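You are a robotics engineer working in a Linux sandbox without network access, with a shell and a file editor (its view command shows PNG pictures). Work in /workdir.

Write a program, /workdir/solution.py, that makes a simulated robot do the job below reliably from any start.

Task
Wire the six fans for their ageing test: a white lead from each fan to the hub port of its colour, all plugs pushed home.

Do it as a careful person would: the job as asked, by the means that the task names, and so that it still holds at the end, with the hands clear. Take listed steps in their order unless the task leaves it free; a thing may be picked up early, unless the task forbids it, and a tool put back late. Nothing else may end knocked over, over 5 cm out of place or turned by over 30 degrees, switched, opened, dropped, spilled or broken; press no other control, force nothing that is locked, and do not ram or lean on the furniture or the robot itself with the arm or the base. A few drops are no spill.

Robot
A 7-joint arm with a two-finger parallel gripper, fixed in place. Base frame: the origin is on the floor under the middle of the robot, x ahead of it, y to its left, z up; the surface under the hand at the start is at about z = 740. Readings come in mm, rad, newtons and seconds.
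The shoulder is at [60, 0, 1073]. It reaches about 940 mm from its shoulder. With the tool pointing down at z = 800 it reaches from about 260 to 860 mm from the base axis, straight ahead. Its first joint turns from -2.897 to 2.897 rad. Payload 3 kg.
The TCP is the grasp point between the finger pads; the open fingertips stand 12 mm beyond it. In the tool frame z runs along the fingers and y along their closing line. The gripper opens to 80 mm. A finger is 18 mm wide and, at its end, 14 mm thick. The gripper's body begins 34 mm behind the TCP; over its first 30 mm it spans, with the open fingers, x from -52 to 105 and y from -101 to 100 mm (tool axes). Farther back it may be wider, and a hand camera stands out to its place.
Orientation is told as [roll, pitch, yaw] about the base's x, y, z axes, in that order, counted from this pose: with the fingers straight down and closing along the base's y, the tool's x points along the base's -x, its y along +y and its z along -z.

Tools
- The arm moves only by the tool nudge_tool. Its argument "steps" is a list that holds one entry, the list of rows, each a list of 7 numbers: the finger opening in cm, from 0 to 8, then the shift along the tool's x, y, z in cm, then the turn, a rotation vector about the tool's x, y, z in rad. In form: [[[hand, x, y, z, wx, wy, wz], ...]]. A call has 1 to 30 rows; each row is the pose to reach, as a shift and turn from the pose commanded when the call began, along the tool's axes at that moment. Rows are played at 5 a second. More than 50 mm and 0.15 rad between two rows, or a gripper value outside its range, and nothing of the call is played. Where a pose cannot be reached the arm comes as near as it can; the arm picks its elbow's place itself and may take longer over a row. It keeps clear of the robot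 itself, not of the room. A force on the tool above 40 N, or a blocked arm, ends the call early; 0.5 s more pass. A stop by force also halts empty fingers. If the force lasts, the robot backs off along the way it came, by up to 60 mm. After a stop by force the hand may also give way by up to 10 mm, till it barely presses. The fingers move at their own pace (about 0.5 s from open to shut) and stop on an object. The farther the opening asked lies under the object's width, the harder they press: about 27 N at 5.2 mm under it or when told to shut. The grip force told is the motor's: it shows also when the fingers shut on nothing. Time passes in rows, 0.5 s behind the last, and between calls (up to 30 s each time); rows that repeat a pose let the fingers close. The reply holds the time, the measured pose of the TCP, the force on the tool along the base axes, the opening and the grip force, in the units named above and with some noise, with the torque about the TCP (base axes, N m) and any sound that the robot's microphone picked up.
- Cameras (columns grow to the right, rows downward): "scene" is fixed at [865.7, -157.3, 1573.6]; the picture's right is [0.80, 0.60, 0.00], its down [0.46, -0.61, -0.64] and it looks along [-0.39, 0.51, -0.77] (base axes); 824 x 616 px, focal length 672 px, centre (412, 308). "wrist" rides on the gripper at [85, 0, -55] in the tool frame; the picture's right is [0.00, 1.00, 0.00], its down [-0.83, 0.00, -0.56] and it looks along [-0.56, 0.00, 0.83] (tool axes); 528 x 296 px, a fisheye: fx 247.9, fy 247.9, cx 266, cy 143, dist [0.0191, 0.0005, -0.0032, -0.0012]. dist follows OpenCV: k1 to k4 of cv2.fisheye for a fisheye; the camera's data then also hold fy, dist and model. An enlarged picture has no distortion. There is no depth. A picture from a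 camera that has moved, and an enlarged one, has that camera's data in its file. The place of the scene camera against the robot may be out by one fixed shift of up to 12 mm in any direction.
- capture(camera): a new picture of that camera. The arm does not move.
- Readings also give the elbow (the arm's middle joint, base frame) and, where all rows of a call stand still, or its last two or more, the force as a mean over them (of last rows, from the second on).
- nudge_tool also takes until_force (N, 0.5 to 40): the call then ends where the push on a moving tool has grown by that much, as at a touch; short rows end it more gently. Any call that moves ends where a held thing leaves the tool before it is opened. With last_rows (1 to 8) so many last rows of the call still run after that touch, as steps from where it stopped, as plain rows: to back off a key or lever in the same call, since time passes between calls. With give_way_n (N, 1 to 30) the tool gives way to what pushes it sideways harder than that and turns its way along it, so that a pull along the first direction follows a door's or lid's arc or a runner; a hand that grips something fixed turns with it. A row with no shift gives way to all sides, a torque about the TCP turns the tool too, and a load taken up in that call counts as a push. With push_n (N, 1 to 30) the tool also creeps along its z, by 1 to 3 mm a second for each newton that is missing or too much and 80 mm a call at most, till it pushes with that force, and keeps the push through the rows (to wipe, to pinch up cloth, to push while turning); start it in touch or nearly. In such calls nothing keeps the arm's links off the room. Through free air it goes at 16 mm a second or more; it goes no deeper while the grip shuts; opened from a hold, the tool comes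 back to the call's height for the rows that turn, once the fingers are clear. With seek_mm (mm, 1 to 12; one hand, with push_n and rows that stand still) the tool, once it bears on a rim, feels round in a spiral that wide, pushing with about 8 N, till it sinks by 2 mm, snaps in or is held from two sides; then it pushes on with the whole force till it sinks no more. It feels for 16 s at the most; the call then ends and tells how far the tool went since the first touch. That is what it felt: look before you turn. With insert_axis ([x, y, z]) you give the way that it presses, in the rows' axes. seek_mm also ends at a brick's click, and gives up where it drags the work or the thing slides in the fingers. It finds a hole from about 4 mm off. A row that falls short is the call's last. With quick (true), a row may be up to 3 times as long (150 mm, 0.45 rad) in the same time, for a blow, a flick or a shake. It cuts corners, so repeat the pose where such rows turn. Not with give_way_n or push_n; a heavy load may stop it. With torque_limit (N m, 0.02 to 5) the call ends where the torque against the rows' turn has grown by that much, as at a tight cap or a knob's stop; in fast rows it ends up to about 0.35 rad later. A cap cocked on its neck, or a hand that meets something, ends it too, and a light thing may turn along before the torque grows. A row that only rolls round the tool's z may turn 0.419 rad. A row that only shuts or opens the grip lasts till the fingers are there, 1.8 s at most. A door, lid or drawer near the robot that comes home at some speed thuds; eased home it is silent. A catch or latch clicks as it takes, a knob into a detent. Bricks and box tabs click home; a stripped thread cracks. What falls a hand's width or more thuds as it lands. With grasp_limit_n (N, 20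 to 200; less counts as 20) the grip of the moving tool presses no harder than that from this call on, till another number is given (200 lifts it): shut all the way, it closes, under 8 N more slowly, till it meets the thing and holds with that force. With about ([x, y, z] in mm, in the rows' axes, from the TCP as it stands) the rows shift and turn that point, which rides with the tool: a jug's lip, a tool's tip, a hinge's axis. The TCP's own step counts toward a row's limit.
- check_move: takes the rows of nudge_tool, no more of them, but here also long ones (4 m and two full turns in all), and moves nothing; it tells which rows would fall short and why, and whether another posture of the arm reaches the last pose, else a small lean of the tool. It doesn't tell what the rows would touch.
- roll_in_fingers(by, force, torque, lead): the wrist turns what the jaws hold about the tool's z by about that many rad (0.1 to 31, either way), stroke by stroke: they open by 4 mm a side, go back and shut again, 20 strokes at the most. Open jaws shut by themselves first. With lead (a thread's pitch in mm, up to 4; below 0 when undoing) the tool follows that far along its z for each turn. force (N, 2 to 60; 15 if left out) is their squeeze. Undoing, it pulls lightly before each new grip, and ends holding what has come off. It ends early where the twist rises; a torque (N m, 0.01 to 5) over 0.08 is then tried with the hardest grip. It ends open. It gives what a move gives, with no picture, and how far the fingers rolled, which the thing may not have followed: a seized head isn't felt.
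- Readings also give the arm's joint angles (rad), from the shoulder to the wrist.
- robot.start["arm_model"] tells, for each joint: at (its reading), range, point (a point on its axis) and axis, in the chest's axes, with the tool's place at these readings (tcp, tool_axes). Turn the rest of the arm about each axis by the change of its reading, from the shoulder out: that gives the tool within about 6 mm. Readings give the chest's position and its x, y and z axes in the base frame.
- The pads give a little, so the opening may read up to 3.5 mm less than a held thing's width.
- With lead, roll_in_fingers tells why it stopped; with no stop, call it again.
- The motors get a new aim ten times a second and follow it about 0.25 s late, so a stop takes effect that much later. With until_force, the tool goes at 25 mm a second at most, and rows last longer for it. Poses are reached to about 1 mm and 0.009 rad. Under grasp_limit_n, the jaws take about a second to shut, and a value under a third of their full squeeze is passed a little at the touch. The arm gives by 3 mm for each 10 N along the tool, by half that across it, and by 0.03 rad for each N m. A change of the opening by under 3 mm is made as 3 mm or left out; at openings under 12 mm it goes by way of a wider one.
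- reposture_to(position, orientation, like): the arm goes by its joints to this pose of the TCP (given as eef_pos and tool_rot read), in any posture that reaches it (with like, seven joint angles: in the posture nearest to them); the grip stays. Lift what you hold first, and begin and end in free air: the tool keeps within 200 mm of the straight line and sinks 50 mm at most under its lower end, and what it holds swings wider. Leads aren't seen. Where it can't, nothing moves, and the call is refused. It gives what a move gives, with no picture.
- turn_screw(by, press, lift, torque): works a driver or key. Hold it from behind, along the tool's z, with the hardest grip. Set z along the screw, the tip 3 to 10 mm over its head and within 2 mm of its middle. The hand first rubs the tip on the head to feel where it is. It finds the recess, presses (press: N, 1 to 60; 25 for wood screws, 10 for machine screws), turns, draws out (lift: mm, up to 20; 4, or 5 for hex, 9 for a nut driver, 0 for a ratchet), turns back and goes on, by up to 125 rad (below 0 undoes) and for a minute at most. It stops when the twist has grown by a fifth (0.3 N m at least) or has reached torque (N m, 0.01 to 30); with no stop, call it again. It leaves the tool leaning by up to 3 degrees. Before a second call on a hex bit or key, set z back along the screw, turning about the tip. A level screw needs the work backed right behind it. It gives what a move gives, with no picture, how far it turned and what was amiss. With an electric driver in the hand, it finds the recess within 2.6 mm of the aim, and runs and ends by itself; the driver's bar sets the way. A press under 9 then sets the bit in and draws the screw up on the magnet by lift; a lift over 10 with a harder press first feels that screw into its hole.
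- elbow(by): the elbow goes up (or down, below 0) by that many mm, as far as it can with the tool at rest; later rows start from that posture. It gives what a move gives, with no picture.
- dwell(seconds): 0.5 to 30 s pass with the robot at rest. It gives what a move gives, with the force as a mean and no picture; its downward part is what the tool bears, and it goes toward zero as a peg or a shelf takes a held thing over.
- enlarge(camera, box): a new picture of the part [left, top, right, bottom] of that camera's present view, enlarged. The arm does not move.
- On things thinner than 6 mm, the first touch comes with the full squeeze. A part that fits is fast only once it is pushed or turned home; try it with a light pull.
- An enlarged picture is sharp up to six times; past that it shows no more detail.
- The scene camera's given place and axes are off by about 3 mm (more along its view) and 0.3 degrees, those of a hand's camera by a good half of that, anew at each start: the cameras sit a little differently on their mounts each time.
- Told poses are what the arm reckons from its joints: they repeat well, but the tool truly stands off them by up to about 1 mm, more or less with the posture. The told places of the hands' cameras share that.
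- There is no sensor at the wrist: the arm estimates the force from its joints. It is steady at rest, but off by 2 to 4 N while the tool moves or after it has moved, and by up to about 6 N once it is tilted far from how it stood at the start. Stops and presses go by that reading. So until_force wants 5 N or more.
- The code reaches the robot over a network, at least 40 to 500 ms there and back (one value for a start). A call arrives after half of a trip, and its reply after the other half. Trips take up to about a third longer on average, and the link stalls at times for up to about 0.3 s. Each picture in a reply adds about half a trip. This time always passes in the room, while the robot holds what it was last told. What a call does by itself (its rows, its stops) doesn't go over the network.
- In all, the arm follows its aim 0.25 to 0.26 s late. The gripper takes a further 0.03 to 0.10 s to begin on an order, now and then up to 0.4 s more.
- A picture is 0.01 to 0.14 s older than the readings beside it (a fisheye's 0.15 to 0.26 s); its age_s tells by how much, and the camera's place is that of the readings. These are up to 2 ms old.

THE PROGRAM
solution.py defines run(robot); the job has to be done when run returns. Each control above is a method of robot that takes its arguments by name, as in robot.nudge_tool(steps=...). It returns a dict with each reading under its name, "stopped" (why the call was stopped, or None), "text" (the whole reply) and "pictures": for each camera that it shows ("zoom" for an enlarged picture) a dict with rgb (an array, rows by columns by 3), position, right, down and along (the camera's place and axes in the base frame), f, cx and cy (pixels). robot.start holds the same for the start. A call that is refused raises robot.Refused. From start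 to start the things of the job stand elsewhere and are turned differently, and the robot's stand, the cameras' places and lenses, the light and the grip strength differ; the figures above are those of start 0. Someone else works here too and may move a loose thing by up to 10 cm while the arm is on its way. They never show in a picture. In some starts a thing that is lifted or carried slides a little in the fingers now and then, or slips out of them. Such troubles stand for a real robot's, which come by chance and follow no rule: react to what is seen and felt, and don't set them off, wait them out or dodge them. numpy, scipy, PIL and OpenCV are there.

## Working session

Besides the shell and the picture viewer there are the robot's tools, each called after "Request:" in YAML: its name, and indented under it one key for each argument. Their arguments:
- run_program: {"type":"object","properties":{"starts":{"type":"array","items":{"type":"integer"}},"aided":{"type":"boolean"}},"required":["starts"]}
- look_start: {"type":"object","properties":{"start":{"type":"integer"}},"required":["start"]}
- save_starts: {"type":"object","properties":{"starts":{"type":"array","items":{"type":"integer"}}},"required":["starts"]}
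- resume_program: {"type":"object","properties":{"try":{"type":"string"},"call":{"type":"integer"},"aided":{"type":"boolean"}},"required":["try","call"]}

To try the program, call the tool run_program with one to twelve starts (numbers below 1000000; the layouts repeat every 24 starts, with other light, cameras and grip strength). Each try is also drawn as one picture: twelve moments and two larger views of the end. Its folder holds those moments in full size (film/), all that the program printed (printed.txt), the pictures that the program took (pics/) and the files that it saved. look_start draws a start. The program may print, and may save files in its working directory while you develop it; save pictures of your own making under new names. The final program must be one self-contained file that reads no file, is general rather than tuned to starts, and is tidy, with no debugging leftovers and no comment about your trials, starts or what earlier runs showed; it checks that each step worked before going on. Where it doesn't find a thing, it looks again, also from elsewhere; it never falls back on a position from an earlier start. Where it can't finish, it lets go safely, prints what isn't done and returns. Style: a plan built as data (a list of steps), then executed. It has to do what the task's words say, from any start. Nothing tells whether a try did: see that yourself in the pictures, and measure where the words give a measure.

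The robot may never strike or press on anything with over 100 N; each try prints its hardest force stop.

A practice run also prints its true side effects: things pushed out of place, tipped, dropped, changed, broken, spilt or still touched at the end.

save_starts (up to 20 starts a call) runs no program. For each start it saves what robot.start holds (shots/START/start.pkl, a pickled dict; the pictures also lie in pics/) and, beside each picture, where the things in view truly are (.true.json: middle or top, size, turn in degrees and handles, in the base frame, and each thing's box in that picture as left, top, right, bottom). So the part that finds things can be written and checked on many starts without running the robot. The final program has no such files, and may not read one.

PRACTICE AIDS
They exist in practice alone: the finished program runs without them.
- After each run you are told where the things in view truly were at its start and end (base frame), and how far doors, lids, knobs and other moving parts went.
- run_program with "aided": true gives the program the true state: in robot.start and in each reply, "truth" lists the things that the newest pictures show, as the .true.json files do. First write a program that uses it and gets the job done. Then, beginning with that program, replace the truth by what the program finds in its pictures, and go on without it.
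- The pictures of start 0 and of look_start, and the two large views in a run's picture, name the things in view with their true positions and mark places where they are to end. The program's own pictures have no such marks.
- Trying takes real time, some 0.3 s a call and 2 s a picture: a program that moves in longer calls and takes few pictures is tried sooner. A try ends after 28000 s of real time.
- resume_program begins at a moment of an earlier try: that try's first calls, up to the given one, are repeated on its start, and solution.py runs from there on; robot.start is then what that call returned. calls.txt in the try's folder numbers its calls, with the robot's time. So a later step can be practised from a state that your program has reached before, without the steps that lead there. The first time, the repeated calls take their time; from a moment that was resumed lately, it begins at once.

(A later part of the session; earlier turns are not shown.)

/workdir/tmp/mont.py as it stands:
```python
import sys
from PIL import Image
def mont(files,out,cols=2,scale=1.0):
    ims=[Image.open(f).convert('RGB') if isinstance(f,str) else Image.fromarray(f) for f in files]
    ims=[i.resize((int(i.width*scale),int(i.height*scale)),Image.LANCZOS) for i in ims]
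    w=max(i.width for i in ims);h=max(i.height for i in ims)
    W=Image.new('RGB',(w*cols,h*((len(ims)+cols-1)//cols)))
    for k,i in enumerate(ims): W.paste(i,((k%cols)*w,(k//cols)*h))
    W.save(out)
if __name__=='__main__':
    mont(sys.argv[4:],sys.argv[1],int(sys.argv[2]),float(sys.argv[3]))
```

```bash
cd /workdir && cat src/h_steps.py src/i_plan.py
```

```text
# ---------------------------------------------------------------- the steps

class Worker:
    """Does the single steps; each raises Trouble unless it has worked."""

    def __init__(self, arm, bench):
        self.arm, self.bench, self.rig = arm, bench, bench.rig.pose
        self.lead = self.plug = self.held = None
        self.tried, self.twisted = [], Counter()

    def tries_at(self, place):
        """How often something has been tried at this place."""
        return sum(norm(place - earlier) < 14 for earlier in self.tried)

    def survey(self):
        """Look over the table, but first at the sockets if a plug was heard to come out."""
        if self.arm.heard("pop"):
            self.inspect()
        self.bench.survey()

    def review(self, plugs):
        """Make sure that these plugs, which are still to do, lie as they did."""
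        self.survey()
        if any(all(displacement(plug, now) > 15 for now in self.bench.plugs[plug.kind]) for plug in plugs):
            raise Trouble("other leads lie differently now")

    def inspect(self):
        if not self.bench.inspect():
            raise Trouble("a plug is not home")

    def feel_table(self):
        """Touch a free spot of the table to learn its height more exactly."""
        arm, places = self.arm, lattice(range(-260, -80, 20), range(-300, 301, 20), (0,))
        room = cdist(self.rig(places), clutter_round(self.bench.top, [])).min(1, initial=45)
        spot = self.rig @ Pose(places[(room - norm(places) / 40).argmax()])
        arm.opening = LEAST_OPENING
        arm.travel(tool_over(spot, 0.1, spot.p[2] + 7))
        if arm.move(tool_over(spot, 0.1, spot.p[2] - 8), speed=4, until_force=7):
            raise Trouble("the table was not felt")
        error = np.clip(arm.pose.p[2] - tool_over(spot, 0.1, spot.p[2]).p[2], -3, 1.5)
        for pose in [self.rig] + [socket.pose for circuit in self.bench.rig.circuits for socket in circuit.values()]:
            pose.p[2] += error

    def lead_of(self, plug):
        for lead in self.bench.leads:
            if displacement(lead.plugs[plug.kind], plug) < 10:
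                return lead
        raise Trouble("the lead is not where it was")

    def lead_in(self, socket):
        """The lead that has a plug in this socket, after further looks if its other end is in doubt."""
        for look in range(4):
            if look:
                self.survey()
            lead = self.lead_of(self.bench.seated[socket])
            if lead.certainty > SURE:
                break
        return lead

    def look_at(self, lead, kind):
        """A top view that shows this plug, or None."""
        plug = lead.plugs[kind]
        top = self.bench.look_down_on(plug.pose.p)
        seen = self.bench.recognise(top, plug)
        if seen:
            lead.plugs[kind] = self.bench.replace(plug, seen)
        elif plug.match and not self.tries_at(plug.pose.p):
            self.tried.append(plug.pose.p)
            raise Trouble("the plug is not seen where it was")
        return top if seen else None

    def take(self, circuit, plug):
        """Grip the plug for one of the circuit's sockets; if the fingers have no room there, make room instead."""
        bench, kind, other_socket = self.bench, plug.kind, circuit[OTHER_END[plug.kind]]
        self.lead = lead = self.lead_in(other_socket) if other_socket in bench.seated else self.lead_of(plug)
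        if lead.plugs[kind].socket:
            return self.draw_out(lead.plugs[kind])
        top = self.look_at(lead, kind)
        plug = lead.plugs[kind]
        if on_edge(plug) and other_socket in bench.seated:
            self.twisted[other_socket] += 1
            if self.twisted[other_socket] % 3 == 0:
                self.draw_out(bench.seated[other_socket])
                raise Trouble("the lead is twisted, so that its flat plug stands on its edge")
        tries = self.tries_at(plug.pose.p)
        for grip in plug_grips(bench, top, lead, kind) if top and tries % 3 < 2 else ():
            if seat_for(circuit[kind], grip.held):
                self.shut_on(grip, PLUG_WIDTH[kind])
                self.plug = plug
                return
        overhead = [other for other in bench.seated.values() if norm(other.pose([-40, 0, 0]) - plug.pose.p) < 110]
        if self.draw_clear(top, lead, kind, [], 36 - 5 * tries if overhead else np.inf):
            raise Trouble("the plug first had to be drawn clear")
        self.tried.append(plug.pose.p)
        if overhead:
            self.draw_out(min(overhead, key=lambda other: norm(other.pose.p - plug.pose.p) + 30 * self.tries_at(other.pose.p)))
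        raise Trouble("the fingers have no room at the plug or along its cable")

    def make_way(self, plug, coming):
        """Draw a plug out of the way of the cables that are coming, if that is easily done."""
        lead = self.lead_of(plug)
        self.draw_clear(self.look_at(lead, plug.kind), lead, plug.kind, coming, 22)

    def shut_on(self, grip, width, snug=True):
        arm = self.arm
        self.tried.append(grip.tool(grip.held.p))
        arm.opening = grip.opening
        arm.travel(grip.tool.shifted(22 * UP))
        if not (arm.move(grip.tool.shifted(3 * UP), speed=20, until_force=8)
                and arm.move(grip.tool, speed=4, until_force=8)):
            if arm.pose.p[2] > grip.tool.p[2] + 3:
                raise Trouble("the fingers came down on something")
            arm.move(arm.pose.shifted(0.4 * UP))
        arm.grip(0.0 if width > 6 else width - 2.5)
        if not width - PADS_GIVE < arm.width < (width + 1.2 if snug else grip.opening - 2):
            raise Trouble(f"the fingers shut to {arm.width:.1f} mm on what should be {width} mm wide")
        self.held = grip.held

    def draw_out(self, plug):
        """Take a plug out of the socket that it sticks in."""
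        self.lead, spot = self.lead_of(plug), Pose(plug.pose([-3, 0, 0]), self.rig.R)
        held = tool_over(spot, 0.3, spot.p[2] - 6).inverse @ spot @ Pose([3, 0, 0])
        stuck = Pose(plug.pose.p, (seat_for(plug.socket, held) or spot).R)
        self.shut_on(Grip(stuck @ held.inverse, PLUG_WIDTH[plug.kind] + 7, held), PLUG_WIDTH[plug.kind])
        self.bring(stuck @ Pose([-TIP_LENGTH - STAND_OFF, 0, 0]), speed=15)
        self.arm.heard("pop")
        self.bench.home.discard(plug.socket)
        self.plug = self.bench.replace(plug, plug._replace(socket=None))

    def draw_clear(self, top, lead, kind, coming, most):
        """Draw a plug to where the fingers have room for it, unless that costs more than most; tells whether it did."""
        plug = lead.plugs[kind]
        options = [shift._replace(cost=shift.cost + 6 * self.tries_at(shift.grip.tool(shift.grip.held.p)))
                   for shift in shifts(self.bench, top, lead, kind, coming)]
        for cost, behind, grip, lift, end, result in sorted(options, key=lambda shift: shift.cost)[:4]:
            if cost > most:
                break
            spot = grip.tool @ grip.held
            if behind:
                grip = centred_on_cable(self.bench.look_down_on(spot.p), grip)
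                self.tried.append(plug.pose.p if grip else spot.p)
            if grip:
                self.shut_on(grip, 2 * CABLE_RADIUS if behind else PLUG_HEIGHT[kind], snug=False)
                self.bring(spot.shifted(lift), end.shifted(lift), end.shifted(12 * UP), speed=25, until_force=9)
                self.arm.move(end.shifted(4 * UP) @ self.held.inverse, speed=4, until_force=7)
                self.bench.replace(plug, plug._replace(pose=result))
                return True
        return False

    def bring(self, *poses, **options):
        """Move what is held through these poses."""
        self.arm.reach(*(pose @ self.held.inverse for pose in poses), **options)

    def at_height(self, pose, height):
        return pose.shifted((self.rig.p[2] + height - pose.p[2]) * UP)

    def carry(self, socket):
        """Bring the plug, over those that are in already, to a little before and above its socket."""
        now = self.arm.aim @ self.held
        drawn_back = now.shifted(-max(self.rig.inverse(now.p)[0] + 65, 0) * self.rig.R[:, 0])
        start, end = self.at_height(drawn_back, CARRY_HEIGHT), self.before(socket)
        middle = halfway(start @ self.held.inverse, end @ self.held.inverse) @ self.held
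        self.bring(now.shifted(12 * UP), drawn_back.shifted(18 * UP), start, middle, end, speed=120)

    def seat(self, socket):
        seat = seat_for(socket, self.held)
        if not seat:
            raise Trouble("the socket is out of reach with the plug held like this")
        return seat

    def before(self, socket):
        """Where a plug waits for its socket, with only the table behind it in the wrist's picture."""
        return self.at_height(self.seat(socket) @ Pose([-60, 0, 0]), CARRY_HEIGHT)

    def check_hold(self):
        """See how the plug sits between the pads, in case it has slid or tipped."""
        arm, kind = self.arm, self.plug.kind
        if arm.width < PLUG_WIDTH[kind] - PADS_GIVE:
            raise Trouble("the plug has slipped in the fingers")
        view = arm.look((arm.aim @ self.held)(lattice((-30, 40), (-18, 18), (-9, 9))))
        guess = self.plug._replace(pose=arm.pose @ self.held)
        near, far = (refind_plug(view, kind, guess.pose, lattice((0,), (0,), rises, (0,), pitches, (0,)),
                                 (0.1, 0.5, 3, 0.01, 0.2, 0.02), end_outline)
                     for rises, pitches in (((0,), (0,)), (range(-8, 9), np.arange(-5, 6) * 0.08)))
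        seen = far if far.match > near.match + 0.1 else near
        if seen.match > 0.9 and displacement(seen, guess) > 1.3:
            slide = guess.pose.inverse @ seen.pose
            self.held = self.held @ Pose([0, 0, slide.p[2]], turn(pitch=-np.arcsin(slide.R[2, 0])))

    def line_up(self, socket):
        """The plug's seat, moved sideways onto the hole as it is seen over the plug from close by."""
        seat = known = self.seat(socket)
        for _ in range(2):
            self.bring(seat @ Pose([-TIP_LENGTH - STAND_OFF - 2, 0, -7]), speed=80)
            view = self.arm.look(socket.pose(lattice((0,), (-16, 16), (-12, 12))))
            seat = known.shifted(hole_offset(view, socket)[1] * socket.pose.R[:, 1])
            if norm(seat.p - known.p) < 1.3:
                break
        return seat

    def push_home(self, socket):
        """Push the plug into its socket till it snaps in; if it balks, try a little to each side."""
        arm = self.arm
        arm.heard("snap")
        for aside, higher in ((0, 0), (0, 2), (0, -2), (1.8, 0), (-1.8, 0)):
            self.check_hold()
            seat = self.line_up(socket)
            aim = seat.shifted(socket.pose.R @ [0, aside, higher])
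            self.bring(aim @ Pose([-TIP_LENGTH - STAND_OFF, 0, 0]), speed=80)
            if arm.move(aim @ Pose([-TIP_LENGTH - 1, 0, 0]) @ self.held.inverse, speed=20, until_force=8):
                arm.move(aim @ Pose([7, 0, 0]) @ self.held.inverse, speed=6, until_force=25)
            if arm.heard("snap"):
                arm.play([arm.pose])
                self.bench.replace(self.plug, Plug(socket.kind, seat, 1.0, socket))
                self.plug = None
                return
            self.bring(aim @ Pose([-TIP_LENGTH - STAND_OFF, 0, 0]), self.before(socket), speed=40)
        raise Trouble("the plug did not snap in")

    def lay_down(self):
        """Put the held plug on a free part of the table."""
        now = self.arm.aim @ self.held
        strands = np.vstack(self.bench.strands(self.lead, self.plug.kind, 300))
        other_end = self.lead.plugs[OTHER_END[self.plug.kind]].pose.p
        places = lattice(range(-240, -80, 20), self.rig.inverse(now.p)[1] + np.arange(-160, 161, 20), (8,))
        spot = min((self.rig @ Pose(place) for place in places), key=lambda pose: awkwardness(self.rig, strands, pose)
                   + norm(pose.p - now.p) / 60 + max(norm(pose.p - other_end) - 300, 0) / 5)
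        poses = self.at_height(now @ Pose([-20, 0, 0]), CARRY_HEIGHT), self.at_height(spot, CARRY_HEIGHT)
        if self.arm.move(*(pose @ self.held.inverse for pose in poses), speed=80):
            self.arm.move(spot @ self.held.inverse, speed=20, until_force=8)

    def let_go(self):
        """Lay down a plug that is still held, open the fingers and lift them off."""
        arm = self.arm
        if self.plug:
            if arm.width > 1:
                self.lay_down()
            self.bench.replace(self.plug, self.plug._replace(pose=arm.pose @ self.held))
        self.plug = self.held = None
        if arm.opening < LEAST_OPENING:
            arm.grip(max(arm.width + 8, LEAST_OPENING))
            arm.move(arm.aim.shifted(45 * UP), speed=100)

    def check_seat(self, socket):
        if not self.bench.check_seat(socket):
            raise Trouble("the plug is not home")

    def stand_back(self):
        self.arm.travel(camera_pose(self.rig([-250, 0, 400]), self.rig.yaw, CAMERA_LEAN))

# ---------------------------------------------------------------- the plan

# A step is a method of the Worker followed by its arguments.
PREPARATION = [(Worker.survey,), (Worker.feel_table,)]
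FIRST_STEPS = [(Worker.let_go,), (Worker.survey,)]
LAST_STEPS = [(Worker.inspect,), (Worker.stand_back,)]

Job = namedtuple("Job", "lead circuit first")


def hanging_cable(rig, first, second):
    """About where the cable will run between two plugs that are at these places and face the rig."""
    back, share = -rig.R[:, 0], np.linspace(0, 1, 60)[:, None]
    blend = np.array([1, 5, 10, 10, 5, 1]) * share ** np.arange(6) * (1 - share) ** np.arange(5, -1, -1)
    across = first + np.outer([0, 0, 0.3, 0.7, 1, 1], second - first)
    for depth in range(0, 400, 10):
        cable = blend @ (across + np.outer([0, 90, depth, depth, 90, 0], back))
        if norm(np.diff(cable, axis=0)).sum() > CABLE_LENGTH + 40:
            break
    cable = resampled(cable, 100)
    sag = np.interp(range(100), (7, 15, 37), (1, 0.85, 0))
    cable[:, 2] = rig.p[2] + CABLE_RADIUS + sag * (first - rig.p)[2] + sag[::-1] * (second - rig.p)[2]
    return cable


def course_of(rig, circuit):
    return hanging_cable(rig, circuit[FLAT].pose.p, circuit[ROUND].pose.p)


def first_stretch(rig, job):
    """How the cable will come out of the job's first socket while its second plug is still on the table."""
    return hanging_cable(rig, job.circuit[job.first].pose.p, job.lead.plugs[OTHER_END[job.first]].pose.p)[:40]


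def hindrance(cable, *plugs):
    """How much a cable that runs like this is in the way of taking these plugs."""
    return sum(np.clip(1.6 - norm((cable - plug.pose.p)[:, :2]).min() / 28, 0, 1) for plug in plugs)


def overhang(rig, cable, *plugs):
    """How much the parts of a cable that stand out from the sockets keep the hand from these plugs."""
    high = cable[cable[:, 2] > rig.p[2] + 20]
    return sum(np.clip((np.interp(rig.inverse(plug.pose.p)[0], (-60, -30), (42, 65))
                        - norm((high - plug.pose.p)[:, :2]).min()) / 20, 0, 1) for plug in plugs if not plug.socket)


def dragging(crossings, circuit):
    """How far a lead would drag these places, where it passes beneath another, when it is wired into the circuit."""
    return sum(sureness * max(sum(norm(place - socket.pose.p) for socket in circuit.values()) - CABLE_LENGTH, 0)
               for place, sureness in crossings)


def effort(rig, job):
    """What it takes to do this job, apart from the other leads."""
    second = job.lead.plugs[OTHER_END[job.first]]
    (plug, other_plug), (socket, other_socket) = ([part[kind].pose.p for kind in (job.first, second.kind)]
                                                  for part in (job.lead.plugs, job.circuit))
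    sides = np.array([plug - other_plug, socket - other_plug, socket - other_socket]) @ rig.R[:, 1] > 0
    travel = (norm(socket - plug) ** 2 + norm(other_socket - other_plug) ** 2) / 100 ** 2
    spread = max(norm(socket - other_plug) - 380, 0) / 20
    cable = first_stretch(rig, job)
    return travel + spread + np.diff(sides) @ [10, 5] + 8 * hindrance(cable, second) + 15 * overhang(rig, cable, second)


def share_out(bench, leads, circuits):
    """The jobs for these leads and circuits, in the order in which the leads hook and cover each other least."""
    rig, indices = bench.rig.pose, range(len(leads))
    courses = [course_of(rig, circuit) for circuit in circuits]
    beneath = {(one, other): underpasses(bench.top, leads[one].path, leads[other].path)
               for one, other in itertools.permutations(indices, 2)}
    jobs, costs, haste = {}, {}, {}
    for (one, lead), (place, circuit) in itertools.product(enumerate(leads), enumerate(circuits)):
        jobs[one, place] = job = min((Job(lead, circuit, first) for first in circuit), key=lambda job: effort(rig, job))
        pinned = any(cdist(lead.path, other.path).min() < 5 for other in bench.leads if not other.loose)
        costs[one, place] = effort(rig, job) * (1 + pinned)
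        for other in set(indices) - {one}:
            under, over = (sum(sureness for _, sureness in beneath[pair]) for pair in ((one, other), (other, one)))
            drag, plugs = dragging(beneath[one, other], circuit) / 5, leads[other].plugs.values()
            costs[one, place] += min(over, 1) * drag
            haste[one, place, other] = (25 * under + drag + 10 * hindrance(leads[other].path, *lead.plugs.values())
                                        + 8 * hindrance(courses[place], *plugs) + 10 * overhang(rig, courses[place], *plugs)
                                        + 3 * (cdist(courses[place][:, :2], leads[other].path[:, :2]).min() < 10))

    @functools.lru_cache(maxsize=None)
    def best(loose, unwired):
        choices = []
        for one, place in itertools.product(loose, unwired):
            cost, order = best(loose - {one}, unwired - {place})
            cost += costs[one, place] + sum(haste[one, place, other] for other in loose - {one})
            choices.append((cost, [(one, place)] + order))
        return min(choices, default=(0.0, []))

    return [jobs[choice] for choice in best(frozenset(indices), frozenset(range(len(circuits))))[1]]


def steps_for(bench, jobs):
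    """The steps for the first of these jobs: make way for its cable, then put in its plugs."""
    rig, (lead, circuit, first), steps = bench.rig.pose, jobs[0], []
    courses = [course_of(rig, job.circuit) for job in jobs]
    waiting = [(plug, courses[:index]) for index, job in enumerate(jobs) if index for plug in job.lead.plugs.values()]
    own = [(lead.plugs[OTHER_END[first]], [first_stretch(rig, jobs[0])])] if lead.loose else []
    for plug, coming in waiting + own:
        if overhang(rig, coming[0], plug) > 0.5:
            steps += [(Worker.make_way, plug, coming), (Worker.let_go,), (Worker.survey,)]
    looks = (Worker.survey,), (Worker.review, [plug for plug, _ in waiting])
    for kind, look in zip((first, OTHER_END[first]), looks):
        socket = circuit[kind]
        if socket not in bench.home:
            steps += [(Worker.take, circuit, lead.plugs[kind]), (Worker.carry, socket), (Worker.push_home, socket),
                      (Worker.let_go,), (Worker.check_seat, socket), look]
    return steps


def make_plan(bench):
    """The steps that are still to do: undo what is crossed over, finish what is begun, wire the rest."""
    rig, jobs = bench.rig, []
    circuit_of = {socket: circuit for circuit in rig.circuits for socket in circuit.values()}
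    for lead in bench.leads:
        sockets = [plug.socket for plug in lead.plugs.values() if plug.socket]
        if sockets and circuit_of[sockets[0]] is circuit_of[sockets[-1]]:
            circuit, other = circuit_of[sockets[0]], OTHER_END[sockets[0].kind]
            if circuit[other] in sockets or circuit[other] not in bench.seated:
                jobs += [Job(lead, circuit, sockets[0].kind)] * (not bench.home.issuperset(circuit.values()))
                continue
        if sockets and lead.certainty > 2 * SURE and lead.plugs[ROUND].socket:
            return [(Worker.draw_out, lead.plugs[ROUND]), (Worker.let_go,)]
    begun = [plug for job in jobs for plug in job.lead.plugs.values()]
    jobs.sort(key=lambda job: overhang(rig.pose, course_of(rig.pose, job.circuit), *begun)
              - overhang(rig.pose, course_of(rig.pose, job.circuit), *job.lead.plugs.values()))
    unwired = [circuit for circuit in rig.circuits if not set(circuit.values()) & set(bench.seated)]
    jobs += share_out(bench, [lead for lead in bench.leads if lead.loose], unwired)
    return [step for index in range(len(jobs)) for step in steps_for(bench, jobs[index:])][:-1] or LAST_STEPS


def unfinished(bench):
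    """The colours of the fans that are not wired to their port with both plugs home."""
    wired = [{plug.socket for plug in lead.plugs.values()} & bench.home for lead in bench.leads]
    return [circuit[ROUND].colour for circuit in bench.rig.circuits if set(circuit.values()) not in wired]


def carry_out(worker, plan):
    """Do the steps; tells whether all have worked."""
    try:
        for action, *arguments in plan:
            action(worker, *arguments)
    except Trouble as trouble:
        print(f"Planning anew: {trouble}.")
        return False
    return True


def run(robot):
    arm = Arm(robot)
    try:
        bench = Bench(arm, find_rig(arm))
    except Trouble as trouble:
        print(f"Not done: no fan is wired, as {trouble}.")
        return
    arm.table = bench.rig.pose.p[2]
    worker = Worker(arm, bench)
    carry_out(worker, PREPARATION)
    for _ in range(MOST_PLANS):
        if carry_out(worker, FIRST_STEPS):
            plan = make_plan(bench)
            if carry_out(worker, plan) and plan is LAST_STEPS and not unfinished(bench):
                print("All six fans are wired.")
                return
    carry_out(worker, FIRST_STEPS + LAST_STEPS)
    print(f"Not done: these fans are not surely wired: {', '.join(unfinished(bench))}.")
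```

```bash
cd /workdir && cat src/z_debug.py; cat tmp/lg.py tmp/t42.py tmp/sv.py; ls runs | tail -12
```

```text
# ---- development logging
import pickle, time, traceback, re
_run = run; _print = print
REAL_LIMIT = 2400
def run(robot):
    log = open('log.txt', 'w'); t0 = time.time(); S = dict(ctx='rig', n=0, arm=None, bench=None, step=None); events = []; short = []
    def say(*a):
        print('%4d %5.0f' % (time.time() - t0, S['arm'].reply['time_s'] if S['arm'] else 0), *a, file=log, flush=True)
    np.set_printoptions(linewidth=200, suppress=True, precision=1)
    def loc(pose):
        r = S['bench'].rig.pose.inverse @ pose
        return '%s %s' % (r.p.round(1), np.degrees(Rotation.from_matrix(r.R).as_euler('xyz')).round(1))
    calls = [0]
    class Proxy:
        def __getattr__(self, k):
            v = getattr(robot, k)
            if k in ('start', 'Refused'): return v
            def f(**kw):
                calls[0] += 1
                r = v(**kw)
                if r.get('truth'): S['truth'] = r['truth']
                return r
            return f
    def hook(cls, name, before=None, after=None):
        f = getattr(cls, name)
        def g(self, *a, **k):
            if before: before(self, *a, **k)
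            try: r = f(self, *a, **k)
            except Trouble as e:
                if not getattr(e, 'told', 0): say('TROUBLE', name, e); e.told = 1
                raise
            if after: after(self, r, *a, **k)
            return r
        setattr(cls, name, g)
    def ainit(self, r, *a): S['arm'] = self
    hook(Arm, '__init__', after=ainit)
    def binit(self, r, arm, rig):
        S['bench'] = self
        say('rig', rig.pose.p, round(np.degrees(rig.pose.yaw), 2), 'cam', arm.camera_error, 'shoulder', rig.pose.inverse(SHOULDER))
        for c in rig.circuits: say(c[FLAT].colour, rig.pose.inverse(c[FLAT].pose.p), rig.pose.inverse(c[ROUND].pose.p))
        events.append(dict(ev='rig', pose=(rig.pose.p, rig.pose.R), circ=[{k: (s.colour, s.pose.p) for k, s in c.items()} for c in rig.circuits]))
    hook(Bench, '__init__', after=binit)
    def looked(self, v, pts):
        w = S.get('worker'); so = S.get('socket')
        events.append(dict(ev='look', ctx=S['ctx'], n=S['n'], call=calls[0], png=cv2.imencode('.png', v.rgb)[1], position=v.eye.p, right=v.eye.R[:, 0], down=v.eye.R[:, 1], along=v.eye.R[:, 2], f=v.f, cx=v.centre[0], cy=v.centre[1],
                           tool=(self.pose.p, self.pose.R), w=self.width, held=(w.held.p, w.held.R) if w and w.held else None, truth=S.pop('truth', None),
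                           socket=(so.kind, so.colour, so.pose.p) if so else None))
    hook(Arm, 'look', after=looked)
    def played(self, ok, poses, **o):
        r = self.reply; extra = [l for l in r['text'].split('\n') if l.startswith(('heard', 'the tool went', 'stopped'))]
        if S['bench'] and (o or extra or self.opening < 5):
            w = S.get('worker'); R = S['bench'].rig.pose
            what = ('plug ' + loc(self.pose @ w.held)) if w and w.held else 'tcp ' + loc(self.pose @ Pose(R=TOOL_DOWN))
            say('   c%d' % calls[0], ','.join(o)[:11], what, 'miss', (self.pose.p - poses[-1].p) @ R.R, 'F', np.array(r['ft_force']) @ R.R, 'w', self.width, r['grasp_force'], ' | '.join(e.replace('the force on the tool changed by as much as was asked', 'TOUCH').split('; the comm')[0][:90] for e in extra))
    hook(Arm, 'play', after=played)
    def surveyed(self, r, *a):
        top = self.top; im = np.repeat(np.clip(top.white * 200, 0, 255).astype(np.uint8)[..., None], 3, 2)
        cols = [(255, 60, 60), (60, 255, 60), (80, 140, 255), (255, 255, 0), (255, 0, 255), (0, 255, 255)]
        for lead, col in zip(sorted(self.leads, key=lambda l: l.plugs[FLAT].pose.p @ self.rig.pose.R[:, 1]), cols):
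            if len(lead.path): cv2.polylines(im, [top.project(lead.path).astype(np.int32)], False, col, 3)
            for p in lead.plugs.values(): cv2.circle(im, tuple(int(c) for c in top.project(p.pose.p)), 12, col, -1)
        im = cv2.resize(np.ascontiguousarray(np.rot90(im)), None, fx=.5, fy=.5, interpolation=cv2.INTER_AREA)
        cv2.putText(im, str(S['n']), (20, 510), 0, 1.5, (255, 255, 0), 2)
        cv2.imwrite('survey%02d.png' % S['n'], im[..., ::-1])
        say('survey', S['n'], [len(v) for v in self.plugs.values()], 'sure', [round(l.certainty) for l in self.leads], 'len', [4 * len(l.courses[FLAT]) for l in self.leads])
        events.append(dict(ev='survey', n=S['n'], plugs=[(p.kind, p.pose.p, p.pose.R, p.match, bool(p.socket)) for v in self.plugs.values() for p in v]))
    def presurvey(self, *a): S['ctx'] = 'survey'; S['n'] += 1
    hook(Bench, 'survey', presurvey, surveyed)
    for name in [n for n in vars(Worker) if n not in ('__init__', 'survey', 'lead_of', 'lead_in', 'look_at', 'bring', 'at_height', 'shut_on', 'tries_at', 'seat', 'before', 'check_hold') and callable(getattr(Worker, n))]:
        def before(self, *a, name=name, **k):
            S['ctx'] = name; S['worker'] = self
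            if name == 'take': S['socket'] = a[0][a[1].kind]
            if time.time() - t0 > REAL_LIMIT: raise TimeoutError
            so = S.get('socket'); say(name, *((so.kind, so.colour) if name == 'take' else (a[0].kind,) if name in ('make_way', 'draw_out') else ()))
        hook(Worker, name, before)
    hook(Worker, 'shut_on', lambda self, grip, width, **k: say('  grip', loc(grip.tool @ Pose(R=TOOL_DOWN)), 'open %.1f' % grip.opening, 'stretch %.0f' % stretch(grip.tool)))
    def prehold(self): S['held0'] = self.held; S['ctx'] = 'push_home'
    hook(Worker, 'check_hold', prehold, lambda self, r: self.held is S['held0'] or say('SLID', (S['held0'].inverse @ self.held).p[2].round(1), np.degrees(np.arcsin((S['held0'].inverse @ self.held).R[2, 0])).round(1)))
    _shifts = shifts; _ho = hole_offset
    def ho(view, so):
        r = _ho(view, so); m = ho.dbg[0]; say('HOLE', so.kind, so.colour, r[1:], round(float(m), 2), 'J', S['arm'].reply['joint angles']); return r
    globals()['hole_offset'] = ho
    def preun(self): S['j'] = self.reply['joint angles']
    hook(Arm, 'unwind', preun, lambda self, r: say('J', S['j']) if S['j'] == self.reply['joint angles'] else (say('UNWOUND', S['j'], self.reply['joint angles']), notes.append('U')))
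    hook(Worker, 'feel_table', after=lambda self, r: (say('TABLE', round(self.rig.p[2], 2)), notes.append('T%.1f' % self.rig.p[2])))
    hook(Worker, 'make_way', after=lambda self, r, *a: notes.append('M' if self.held else 'm'))
    def shifts2(bench, top, lead, kind, coming):
        o = sorted(_shifts(bench, top, lead, kind, coming), key=lambda s: s.cost); q = lambda p: bench.rig.pose.inverse(p.p)[:2].round().astype(int)
        say('SHIFTS', len(o), 'plug', q(lead.plugs[kind].pose), *['| %.0f b%d %s' % (s.cost, s.behind, q(s.result)) for s in o[:3]]); return o
    globals()['shifts'] = shifts2
    def preseat(self, so): S['socket'] = so; S['ctx'] = 'check_seat'
    hook(Bench, 'check_seat', preseat, lambda self, r, so: r or say('NOT HOME', so.kind, so.colour, so in self.seated))
    _plan = make_plan
    def plan2(bench):
        plan = _plan(bench)
        Y = lambda p: p.kind[0] + str(round(bench.rig.pose.inverse(p.pose.p)[1]))
        say('PLAN', *[s[1][FLAT].colour[:3] + ':' + Y(s[2]) if s[0] is Worker.take else 'M:' + Y(s[1]) for s in plan if s[0] in (Worker.take, Worker.make_way)]); return plan
    for L in (PREPARATION, FIRST_STEPS, LAST_STEPS): L[:] = [(getattr(Worker, s[0].__name__),) for s in L]
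    globals()['make_plan'] = plan2
    globals()['say'] = say; globals()['loc'] = loc
    notes = []; globals()['print'] = lambda *a, **k: _print(*a, **k) if k else notes.append(' '.join(map(str, a)).replace('Planning anew: ', '').replace('the plug first had to be drawn clear.', 'S').replace('other leads lie differently now.', 'R').replace('the lead is not where it was.', 'W').replace('the fingers have no room at the plug or along its cable.', 'NOROOM'))
    try: _run(Proxy())
    except Exception: print(traceback.format_exc()[-900:]); say(traceback.format_exc())
    pickle.dump(events, open('data.pkl', 'wb'))
    _print(*[k + ('x%d' % n if n > 1 else '') for k, n in ((k, len(list(g))) for k, g in itertools.groupby(notes))], 'real %.0f s, %d calls' % (time.time() - t0, calls[0]))
import sys,re
run=sys.argv[1];lo=int(sys.argv[2]) if len(sys.argv)>2 else 0;hi=int(sys.argv[3]) if len(sys.argv)>3 else 999;n=0;out=''
for l in open(f'/workdir/runs/{run}/log.txt'):
    w=l.split(None,2)
    if len(w)<3: continue
    t=re.sub(r'\s+',' ',w[2]).strip();t=re.sub(r'(\d)\.\d*',r'\1',t) if t.startswith('grip') else t;t=t.replace('[ ','[').replace(' ]',']')
    if t.startswith('survey'): n=int(t.split()[1]);t='\n'+re.sub(r' sure.*','',t)[7:].replace(' [6, 6]','')
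    elif re.match(r'c\d',t):
        if not re.search('pop|stopped|thud|left',t) or 'snap' in t: continue
        t=re.sub(r' miss .*? F',' F',t)
    elif t in('let_go','carry','push_home','check_seat','review','draw_clear') or t.startswith(('J ','HOLE','line_up')) or 'first had' in t or t.startswith('PLAN') and '-p' not in sys.argv or n==0: continue
    t=re.sub(r' open .*','',t);t='|'.join(t.split('|')[:2]) if t.startswith('SHIFTS') else t
    if lo<=n<=hi: out+=t.replace('TROUBLE','!')+'; '
print(out)
exec(open('/workdir/tmp/lib.py').read())
ims=[]
for a in sys.argv[1:]:
    run,n=a.split(',');n=int(n);E,rig=load(run)
    for e in E:
        if e.get('ctx')=='push_home' and e['n']==n:
            v=ev_view(e);g=Pose(*e['tool'])@Pose(*e['held']);k=e['socket'][0];im=v.rgb.copy();draw(im,v,Plug(k,g,1));t=''
            T=[g.inverse(t['centre'])-[5,0,0] for t in e['truth'] or [] if t['name']==k+' plug']
            if T: t=min(T,key=norm).round(1)
            ims.append(label(label(cv2.resize(im,None,fx=310/v.rgb.shape[1],fy=310/v.rgb.shape[1],interpolation=cv2.INTER_AREA),f"{run[9:]},{n} c{e['call']} w{e['w']}",16,.55),t,300,.55))
mont(ims,'tmp/a.png',6,1)
import sys,glob,cv2,numpy as np
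sys.path.insert(0,'/workdir/tmp')
from mont import mont
run=sys.argv[1];sel=[int(a) for a in sys.argv[2:]]
fs=sorted(glob.glob(f'/workdir/runs/{run}/survey*.png'))
if sel: fs=[f for f in fs if int(f[-6:-4]) in sel]
ims=[]
for f in fs:
    im=cv2.imread(f)[40:500,80:1150,::-1].copy();cv2.putText(im,f[-6:-4],(10,440),0,1.5,(255,255,0),2);ims.append(im)
mont(ims,'/workdir/tmp/a.png',*((4,.45) if len(ims)>9 else (3,.58) if len(ims)>4 else (2,.75)))
013_start35
013_start38
014_start21
015_start21
016_start21
016_start24
016_start29
016_start33
016_start36
016_start45
016_start48
016_start52
```

```bash
cd /workdir && python tmp/lg.py 016_start48 13 24; python tmp/lg.py 016_start29 | cut -c1-420
```

```text
13; take flat purple; grip [-46 366 13] [0 -5 -8]; 
14; take round purple; SHIFTS 5 plug [-46 264] | 15 b95 [-120 269] ; grip [-128 223 12] [0 0 -27]; c374 tcp [-127.3 223.6 12.3] [0.1 0. -27.3] F [-0.4 1.1 1.2] w 1.7 34.8 stopped in row 1: the force on the tool passed its limit at 40 N (the readings are from af; 
15; take round purple; grip [-99 197 13] [0 -5 -29]; SLID 6.0 7.0; c404 until_force plug [-17.2 330.5 41.3] [-0.3 0.5 0.2] F [-2. 1.1 2.2] w 9.9 35.0 stopped in row 12: TOUCH; c413 until_force plug [-16.6 330.7 42.1] [0.1 0.3 -0.2] F [-1.7 -0.4 1.1] w 9.9 34.8 stopped in row 12: TOUCH; c422 until_force plug [-17.9 330.8 41.] [-0.1 0.2 -0.1] F [-2.8 0.8 3.2] w 9.9 35.0 stopped in row 11: TOUCH; c431 until_force plug [-17.7 331. 41.2] [-0.3 0.5 -0.4] F [-5.9 -3. 2.8] w 9.9 34.7 stopped in row 11: TOUCH; c440 until_force plug [-17. 330.5 41.2] [0.2 0.4 0.5] F [-1.9 2.6 1.] w 9.9 35.1 stopped in row 13: TOUCH; ! push_home the plug did not snap in; lay_down; c443 until_force plug [-99.5 329. 10.5] [-0.2 -0.5 -0.] F [-0.6 0.4 0.1] w 9.9 35.0 stopped in row 14: TOUCH;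 
16; take round purple; grip [-99 330 13] [0 -5 24]; SLID 1.5 0.3; 
17; take flat blue; SHIFTS 13 plug [-206 -50] | 4 b35 [-226 -11] ; grip [-240 -47 12] [0 0 -4]; 
18; take flat blue; grip [-229 -12 13] [0 -5 1]; 
19; take round blue; SHIFTS 25 plug [-211 -76] | 4 b35 [-243 -47] ; grip [-243 -91 12] [0 0 16]; 
20; take round blue; grip [-230 -98 13] [0 -5 -30]; c582 until_force plug [-27.7 -169.6 41.5] [0.1 0.2 0.1] F [-2. 2.8 0.4] w 9.5 35.5 stopped in row 3: TOUCH; c590 until_force plug [-26.5 -169.4 42.7] [-0. 0.3 -0.2] F [1.8 0.3 -1.9] w 9.5 34.8 stopped in row 3: TOUCH; c598 until_force plug [-27.6 -169.4 40.7] [0.1 -0.1 -0.] F [-1.6 -0.1 1.] w 9.5 35.3 stopped in row 3: TOUCH; c606 until_force plug [-29.5 -169.1 41.3] [-0.3 0.2 -0.1] F [-2.6 -1.2 0.7] w 9.5 34.4 stopped in row 3: TOUCH; c614 until_force plug [-26.5 -169.5 41.6] [0.1 0.1 0.2] F [0.3 1.6 0.4] w 9.5 34.9 stopped in row 3: TOUCH; ! push_home the plug did not snap in; lay_down; 
21; take round blue; grip [-96 -152 13] [0 -5 1]; 
22; inspect; stand_back; 

1; feel_table; c25 until_force tcp [-201.3 100.6 11.8] [0.3 -5.8 0.] F [0.1 -0.7 1.4] w 13.1 0.0 stopped in row 12: TOUCH; TABLE 739.86; 
2; make_way flat; SHIFTS 8 plug [-118 163] | 8 b0 [-167 226] ; grip [-118 163 15] [0 0 7]; 
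3; make_way round; SHIFTS 9 plug [-99 72] | 9 b0 [-81 49] ; grip [-99 72 12] [0 0 9]; 
4; make_way round; SHIFTS 26 plug [-57 201] | 8 b0 [-185 355] ; grip [-57 201 12] [0 0 9]; 
5; take flat pink; grip [-101 117 13] [-0 -5 -17]; 
6; take round pink; SHIFTS 9 plug [-117 26] | 9 b0 [-220 63] ; grip [-116 25 15] [0 0 10]; 
7; take round pink; SHIFTS 10 plug [-220 59] | 5 b0 [-212 88] ; grip [-219 59 15] [0 0 15]; 
8; take round pink; grip [-214 88 13] [0 -5 30]; SLID 1.4 1.3; 
9; ! review other leads lie differently now; 
10; make_way flat; SHIFTS 24 plug [-83 -19] | 4 b0 [-70 -45] ; grip [-83 -18 12] [0 0 -2]; 
11; take flat blue; SHIFTS 16 plug [-149 -86] | 8 b0 [-207 -141] ; grip [-148 -85 15] [0 0 13]; 
12; take flat green; SHIFTS 24 plug [-146 247] | 4 b0 [-132 220] ; grip [-145 246 15] [0 0 28]; 
13; take flat green; grip [-135 220 13] [0 -5 23]; 
14; take round green; grip [-78 42 13] [0 -5 26]; SLID 2.0 0.5; 
15; ! review other leads lie differently now; 
16; take flat purple; grip [-73 266 14] [0 -11 51]; 
17; take round purple; grip [-252 132 13] [0 -5 173]; 
18; take flat blue; grip [-73 -45 13] [0 -5 -3]; 
19; take round blue; grip [-91 -90 13] [-0 -5 1]; SLID 1.3 2.4; 
20; take flat orange; grip [-160 -213 13] [0 -5 17]; 
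21; take round orange; grip [-118 -249 14] [-0 -17 -11]; 
22; ! review other leads lie differently now; 
23; take round yellow; SHIFTS 13 plug [-171 -104] | 6 b0 [-183 -77] ; grip [-171 -104 15] [0 0 23]; 
24; take round yellow; grip [-186 -76 13] [-0 -5 30]; SLID 1.7 1.8; 
25; take flat yellow; SHIFTS 17 plug [-120 -194] | 13 b83 [-199 -307] ; grip [-201 -191 12] [0 0 46]; c620 until_force plug [-215.4 -227.7 15.8] [-0.1 -0.6 1.] F [4.6 -1. 1.4] w 2.3 28.7 stopped in row 13: TOUCH; ! draw_clear the arm fell short of its goal (stopped in row 13: the force on the tool changed by as much as was asked; the commanded pose now lies on the row's line, as far along as the tool got); 
26; take flat yellow; ! take the plug is not seen where it was; 
27; take flat yellow; SHIFTS 18 plug [-138 -206] | 12 b83 [-181 -336] ; grip [-214 -226 12] [0 0 70]; c656 until_force plug [-221.5 -283.9 15.6] [-0.5 -0.5 47.7] F [4.9 1.3 -1.] w 2.1 28.5 stopped in row 17: TOUCH; ! draw_clear the arm fell short of its goal (stopped in row 17: the force on the tool changed by as much as was asked; the commanded pose now lies on the row's line, as far along as the tool got); 
28; take flat yellow; ! take the plug is not seen where it was; 
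29; take flat yellow; SHIFTS 18 plug [-144 -233] | 10 b83 [-202 -305] ; grip [-217 -201 12] [0 0 -31]; 
30; take flat yellow; grip [-253 -334 13] [-0 -5 -78]; 
31; inspect; NOT HOME flat blue True; ! inspect a plug is not home; 
32; take flat blue; draw_out flat; grip [-19 16 50] [0 -17 -0]; c788 plug [-34.9 16.4 42.4] [0. 0.1 0.1] F [1. -0.7 -1.9] w 15.2 29.3 heard: pop; 
33; inspect; NOT HOME round yellow True; ! inspect a plug is not home; 
34; take round yellow; draw_out round; grip [-18 -249 50] [0 -17 -0]; c864 plug [-33.8 -249.5 41.4] [0.3 0.1 -0.] F [1.4 -2. -0.3] w 10.1 29.5 heard: pop; SLID 1.5 -0.5; 
35; inspect; stand_back; 
```

```bash
cd /workdir && cat tmp/lib.py; python tmp/t42.py 016_start48,20 && echo ok
```

```text
import glob,json,pickle,time,sys,os
sys.path.insert(0,'/workdir/tmp')
from PIL import Image
from mont import mont
for _f in sorted(glob.glob('/workdir/src/[a-y]_*.py')): exec(compile(open(_f).read(),_f,'exec'))
def pic(f):
    p=json.load(open(f[:-3]+'json'));p['rgb']=np.array(Image.open(f).convert('RGB'));p['position']=np.array(p['position']);return p
np.set_printoptions(linewidth=200,suppress=True)
def draw(im,view,plug,k=1,col=None):
    pts,_=outline(view,plug.kind,plug.pose)
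    for q in view.project(plug.pose(pts)): cv2.circle(im,tuple(int(round(((c+.5)*k-.5)*16)) for c in q),12,col or ((255,0,0) if plug.kind==FLAT else (0,200,0)),-1,cv2.LINE_AA,4)
def grey(top): return np.repeat(np.clip(top.white*200,0,255).astype(np.uint8)[...,None],3,2)
def load(run):
    E=pickle.load(open(glob.glob(f'/workdir/runs/{run}/data.pkl')[0],'rb'));return E,Pose(*[e for e in E if e['ev']=='rig'][0]['pose'])
def ev_view(e): return View(dict(e,rgb=cv2.imdecode(e['png'],1)))
def label(im,t,y=25,s=.8): cv2.putText(im,str(t),(5,y),0,s,(255,255,0),2);return im
class FakeArm:
    def __init__(s,views): s.v=list(views)
    def travel(s,*a): pass
    def look(s,*a): return s.v.pop(0)
def fake_bench(circ,rig,views):
    R=Rig(rig,[{k:Socket(k,c[k][0],Pose(c[k][1],rig.R)) for k in c} for c in circ]);return Bench(FakeArm(views),R)
def replay(run,n):
    E,rig=load(run);b=fake_bench([e for e in E if e['ev']=='rig'][0]['circ'],rig,[ev_view(e) for e in E if e.get('ctx')=='survey' and e['n']==n])
    S=[s for c in b.rig.circuits for s in c.values()]
    for k,p,R,m,so in [e for e in E if e['ev']=='survey' and e['n']==n][0]['plugs']:
        if so: s=min(S,key=lambda s:norm(s.pose.p-p));b.plugs[k].append(Plug(k,Pose(p,R),m,s));b.home.add(s)
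    b.survey();return b
ok
```

View /workdir/tmp/a.png

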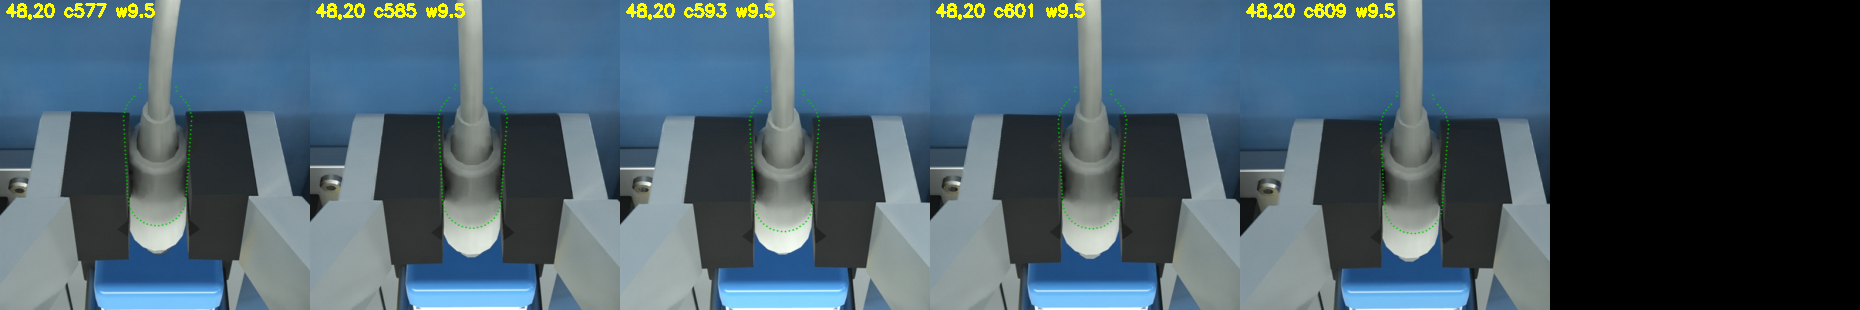

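```bash
cd /workdir && grep -n -E "c5(7[0-9]|8[0-9]|9[0-2]) " runs/016_start48/log.txt | cut -c1-220
```

```text
385: 932   671    c572 until_force tcp [-230.5  -98.2   15.9] [ -0.1  -5.9 -31. ] miss [-0.1  0.7 -0.7] F [1.7 1.  1.7] w 22.8 0.1 
386: 933   673    c573 until_force tcp [-230.6  -98.5   13.3] [ -0.1  -5.9 -31. ] miss [-0.2  0.4 -0.3] F [1.3 1.1 0.9] w 22.8 0.1 
387: 934   674    c574  tcp [-230.6  -98.5   13.3] [ -0.1  -5.9 -31. ] miss [-0.2  0.3 -0.3] F [0.9 1.1 0.7] w 9.5 35.1 
389: 938   677    c575  plug [ -73.5 -170.4   61.2] [ 0.1  0.3 -0.4] miss [-0.  -0.4 -0.8] F [ 0.6 -0.   0. ] w 9.5 35.1 
391: 939   678    c576  plug [ -73.4 -170.5   61.4] [0.1 0.2 0.1] miss [ 0.  -0.5 -0.5] F [ 0.6 -0.3  0. ] w 9.5 34.8 
393: 942   679    c578  plug [ -35.8 -170.4   34.5] [0.1 0.2 0.1] miss [ 0.6 -0.5 -0.5] F [0.3 1.4 0.9] w 9.5 35.4 
394: 942   680    c579  plug [ -36.1 -170.2   34.4] [0.1 0.2 0.1] miss [ 0.2 -0.2 -0.5] F [0.2 1.6 1. ] w 9.5 34.9 
396: 944   681    c581  plug [ -33.8 -169.1   42.3] [0.1 0.2 0.1] miss [0.6 0.5 0.3] F [-0.4  2.7 -0.1] w 9.5 35.0 
397: 946   683    c582 until_force plug [ -27.7 -169.6   41.5] [0.1 0.2 0.1] miss [-4.3 -0.  -0.5] F [-2.   2.8  0.4] w 9.5 35.5 stopped in row 3: TOUCH
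398: 949   685    c583  plug [ -72.7 -170.    62.2] [ 0.1 -0.3  0.1] miss [ 0.6 -0.1  0.2] F [0.  2.1 0.4] w 9.5 35.1 
399: 950   686    c584  plug [ -72.8 -170.    61.9] [ 0.1 -0.3  0.1] miss [ 0.4 -0.  -0.1] F [-0.2  2.1  0.6] w 9.5 34.2 
401: 953   687    c586  plug [ -35.5 -169.8   35.7] [ 0.1 -0.3  0.1] miss [0.8 0.1 0.7] F [-0.9  1.9  0.5] w 9.5 34.6 
402: 954   688    c587  plug [ -35.7 -169.6   35.4] [ 0.1 -0.3  0.1] miss [0.5 0.3 0.3] F [-0.6  1.8  0.1] w 9.5 34.9 
404: 956   689    c589  plug [ -34.  -169.6   43.8] [ 0.1 -0.3  0.1] miss [ 0.3 -0.  -0.2] F [ 0.1  1.6 -0.1] w 9.5 35.3 
405: 958   691    c590 until_force plug [ -26.5 -169.4   42.7] [-0.   0.3 -0.2] miss [-3.1  0.2 -1.3] F [ 1.8  0.3 -1.9] w 9.5 34.8 stopped in row 3: TOUCH
406: 961   693    c591  plug [ -73.9 -169.9   63.4] [ 0.  -0.2 -0.2] miss [-0.5  0.   1.4] F [ 0.6  1.3 -0.1] w 9.5 35.2 
407: 962   694    c592  plug [ -73.8 -169.9   63.2] [ 0.  -0.2 -0.2] miss [-0.4  0.1  1. ] F [ 0.6  1.3 -0.1] w 9.5 35.2 
```

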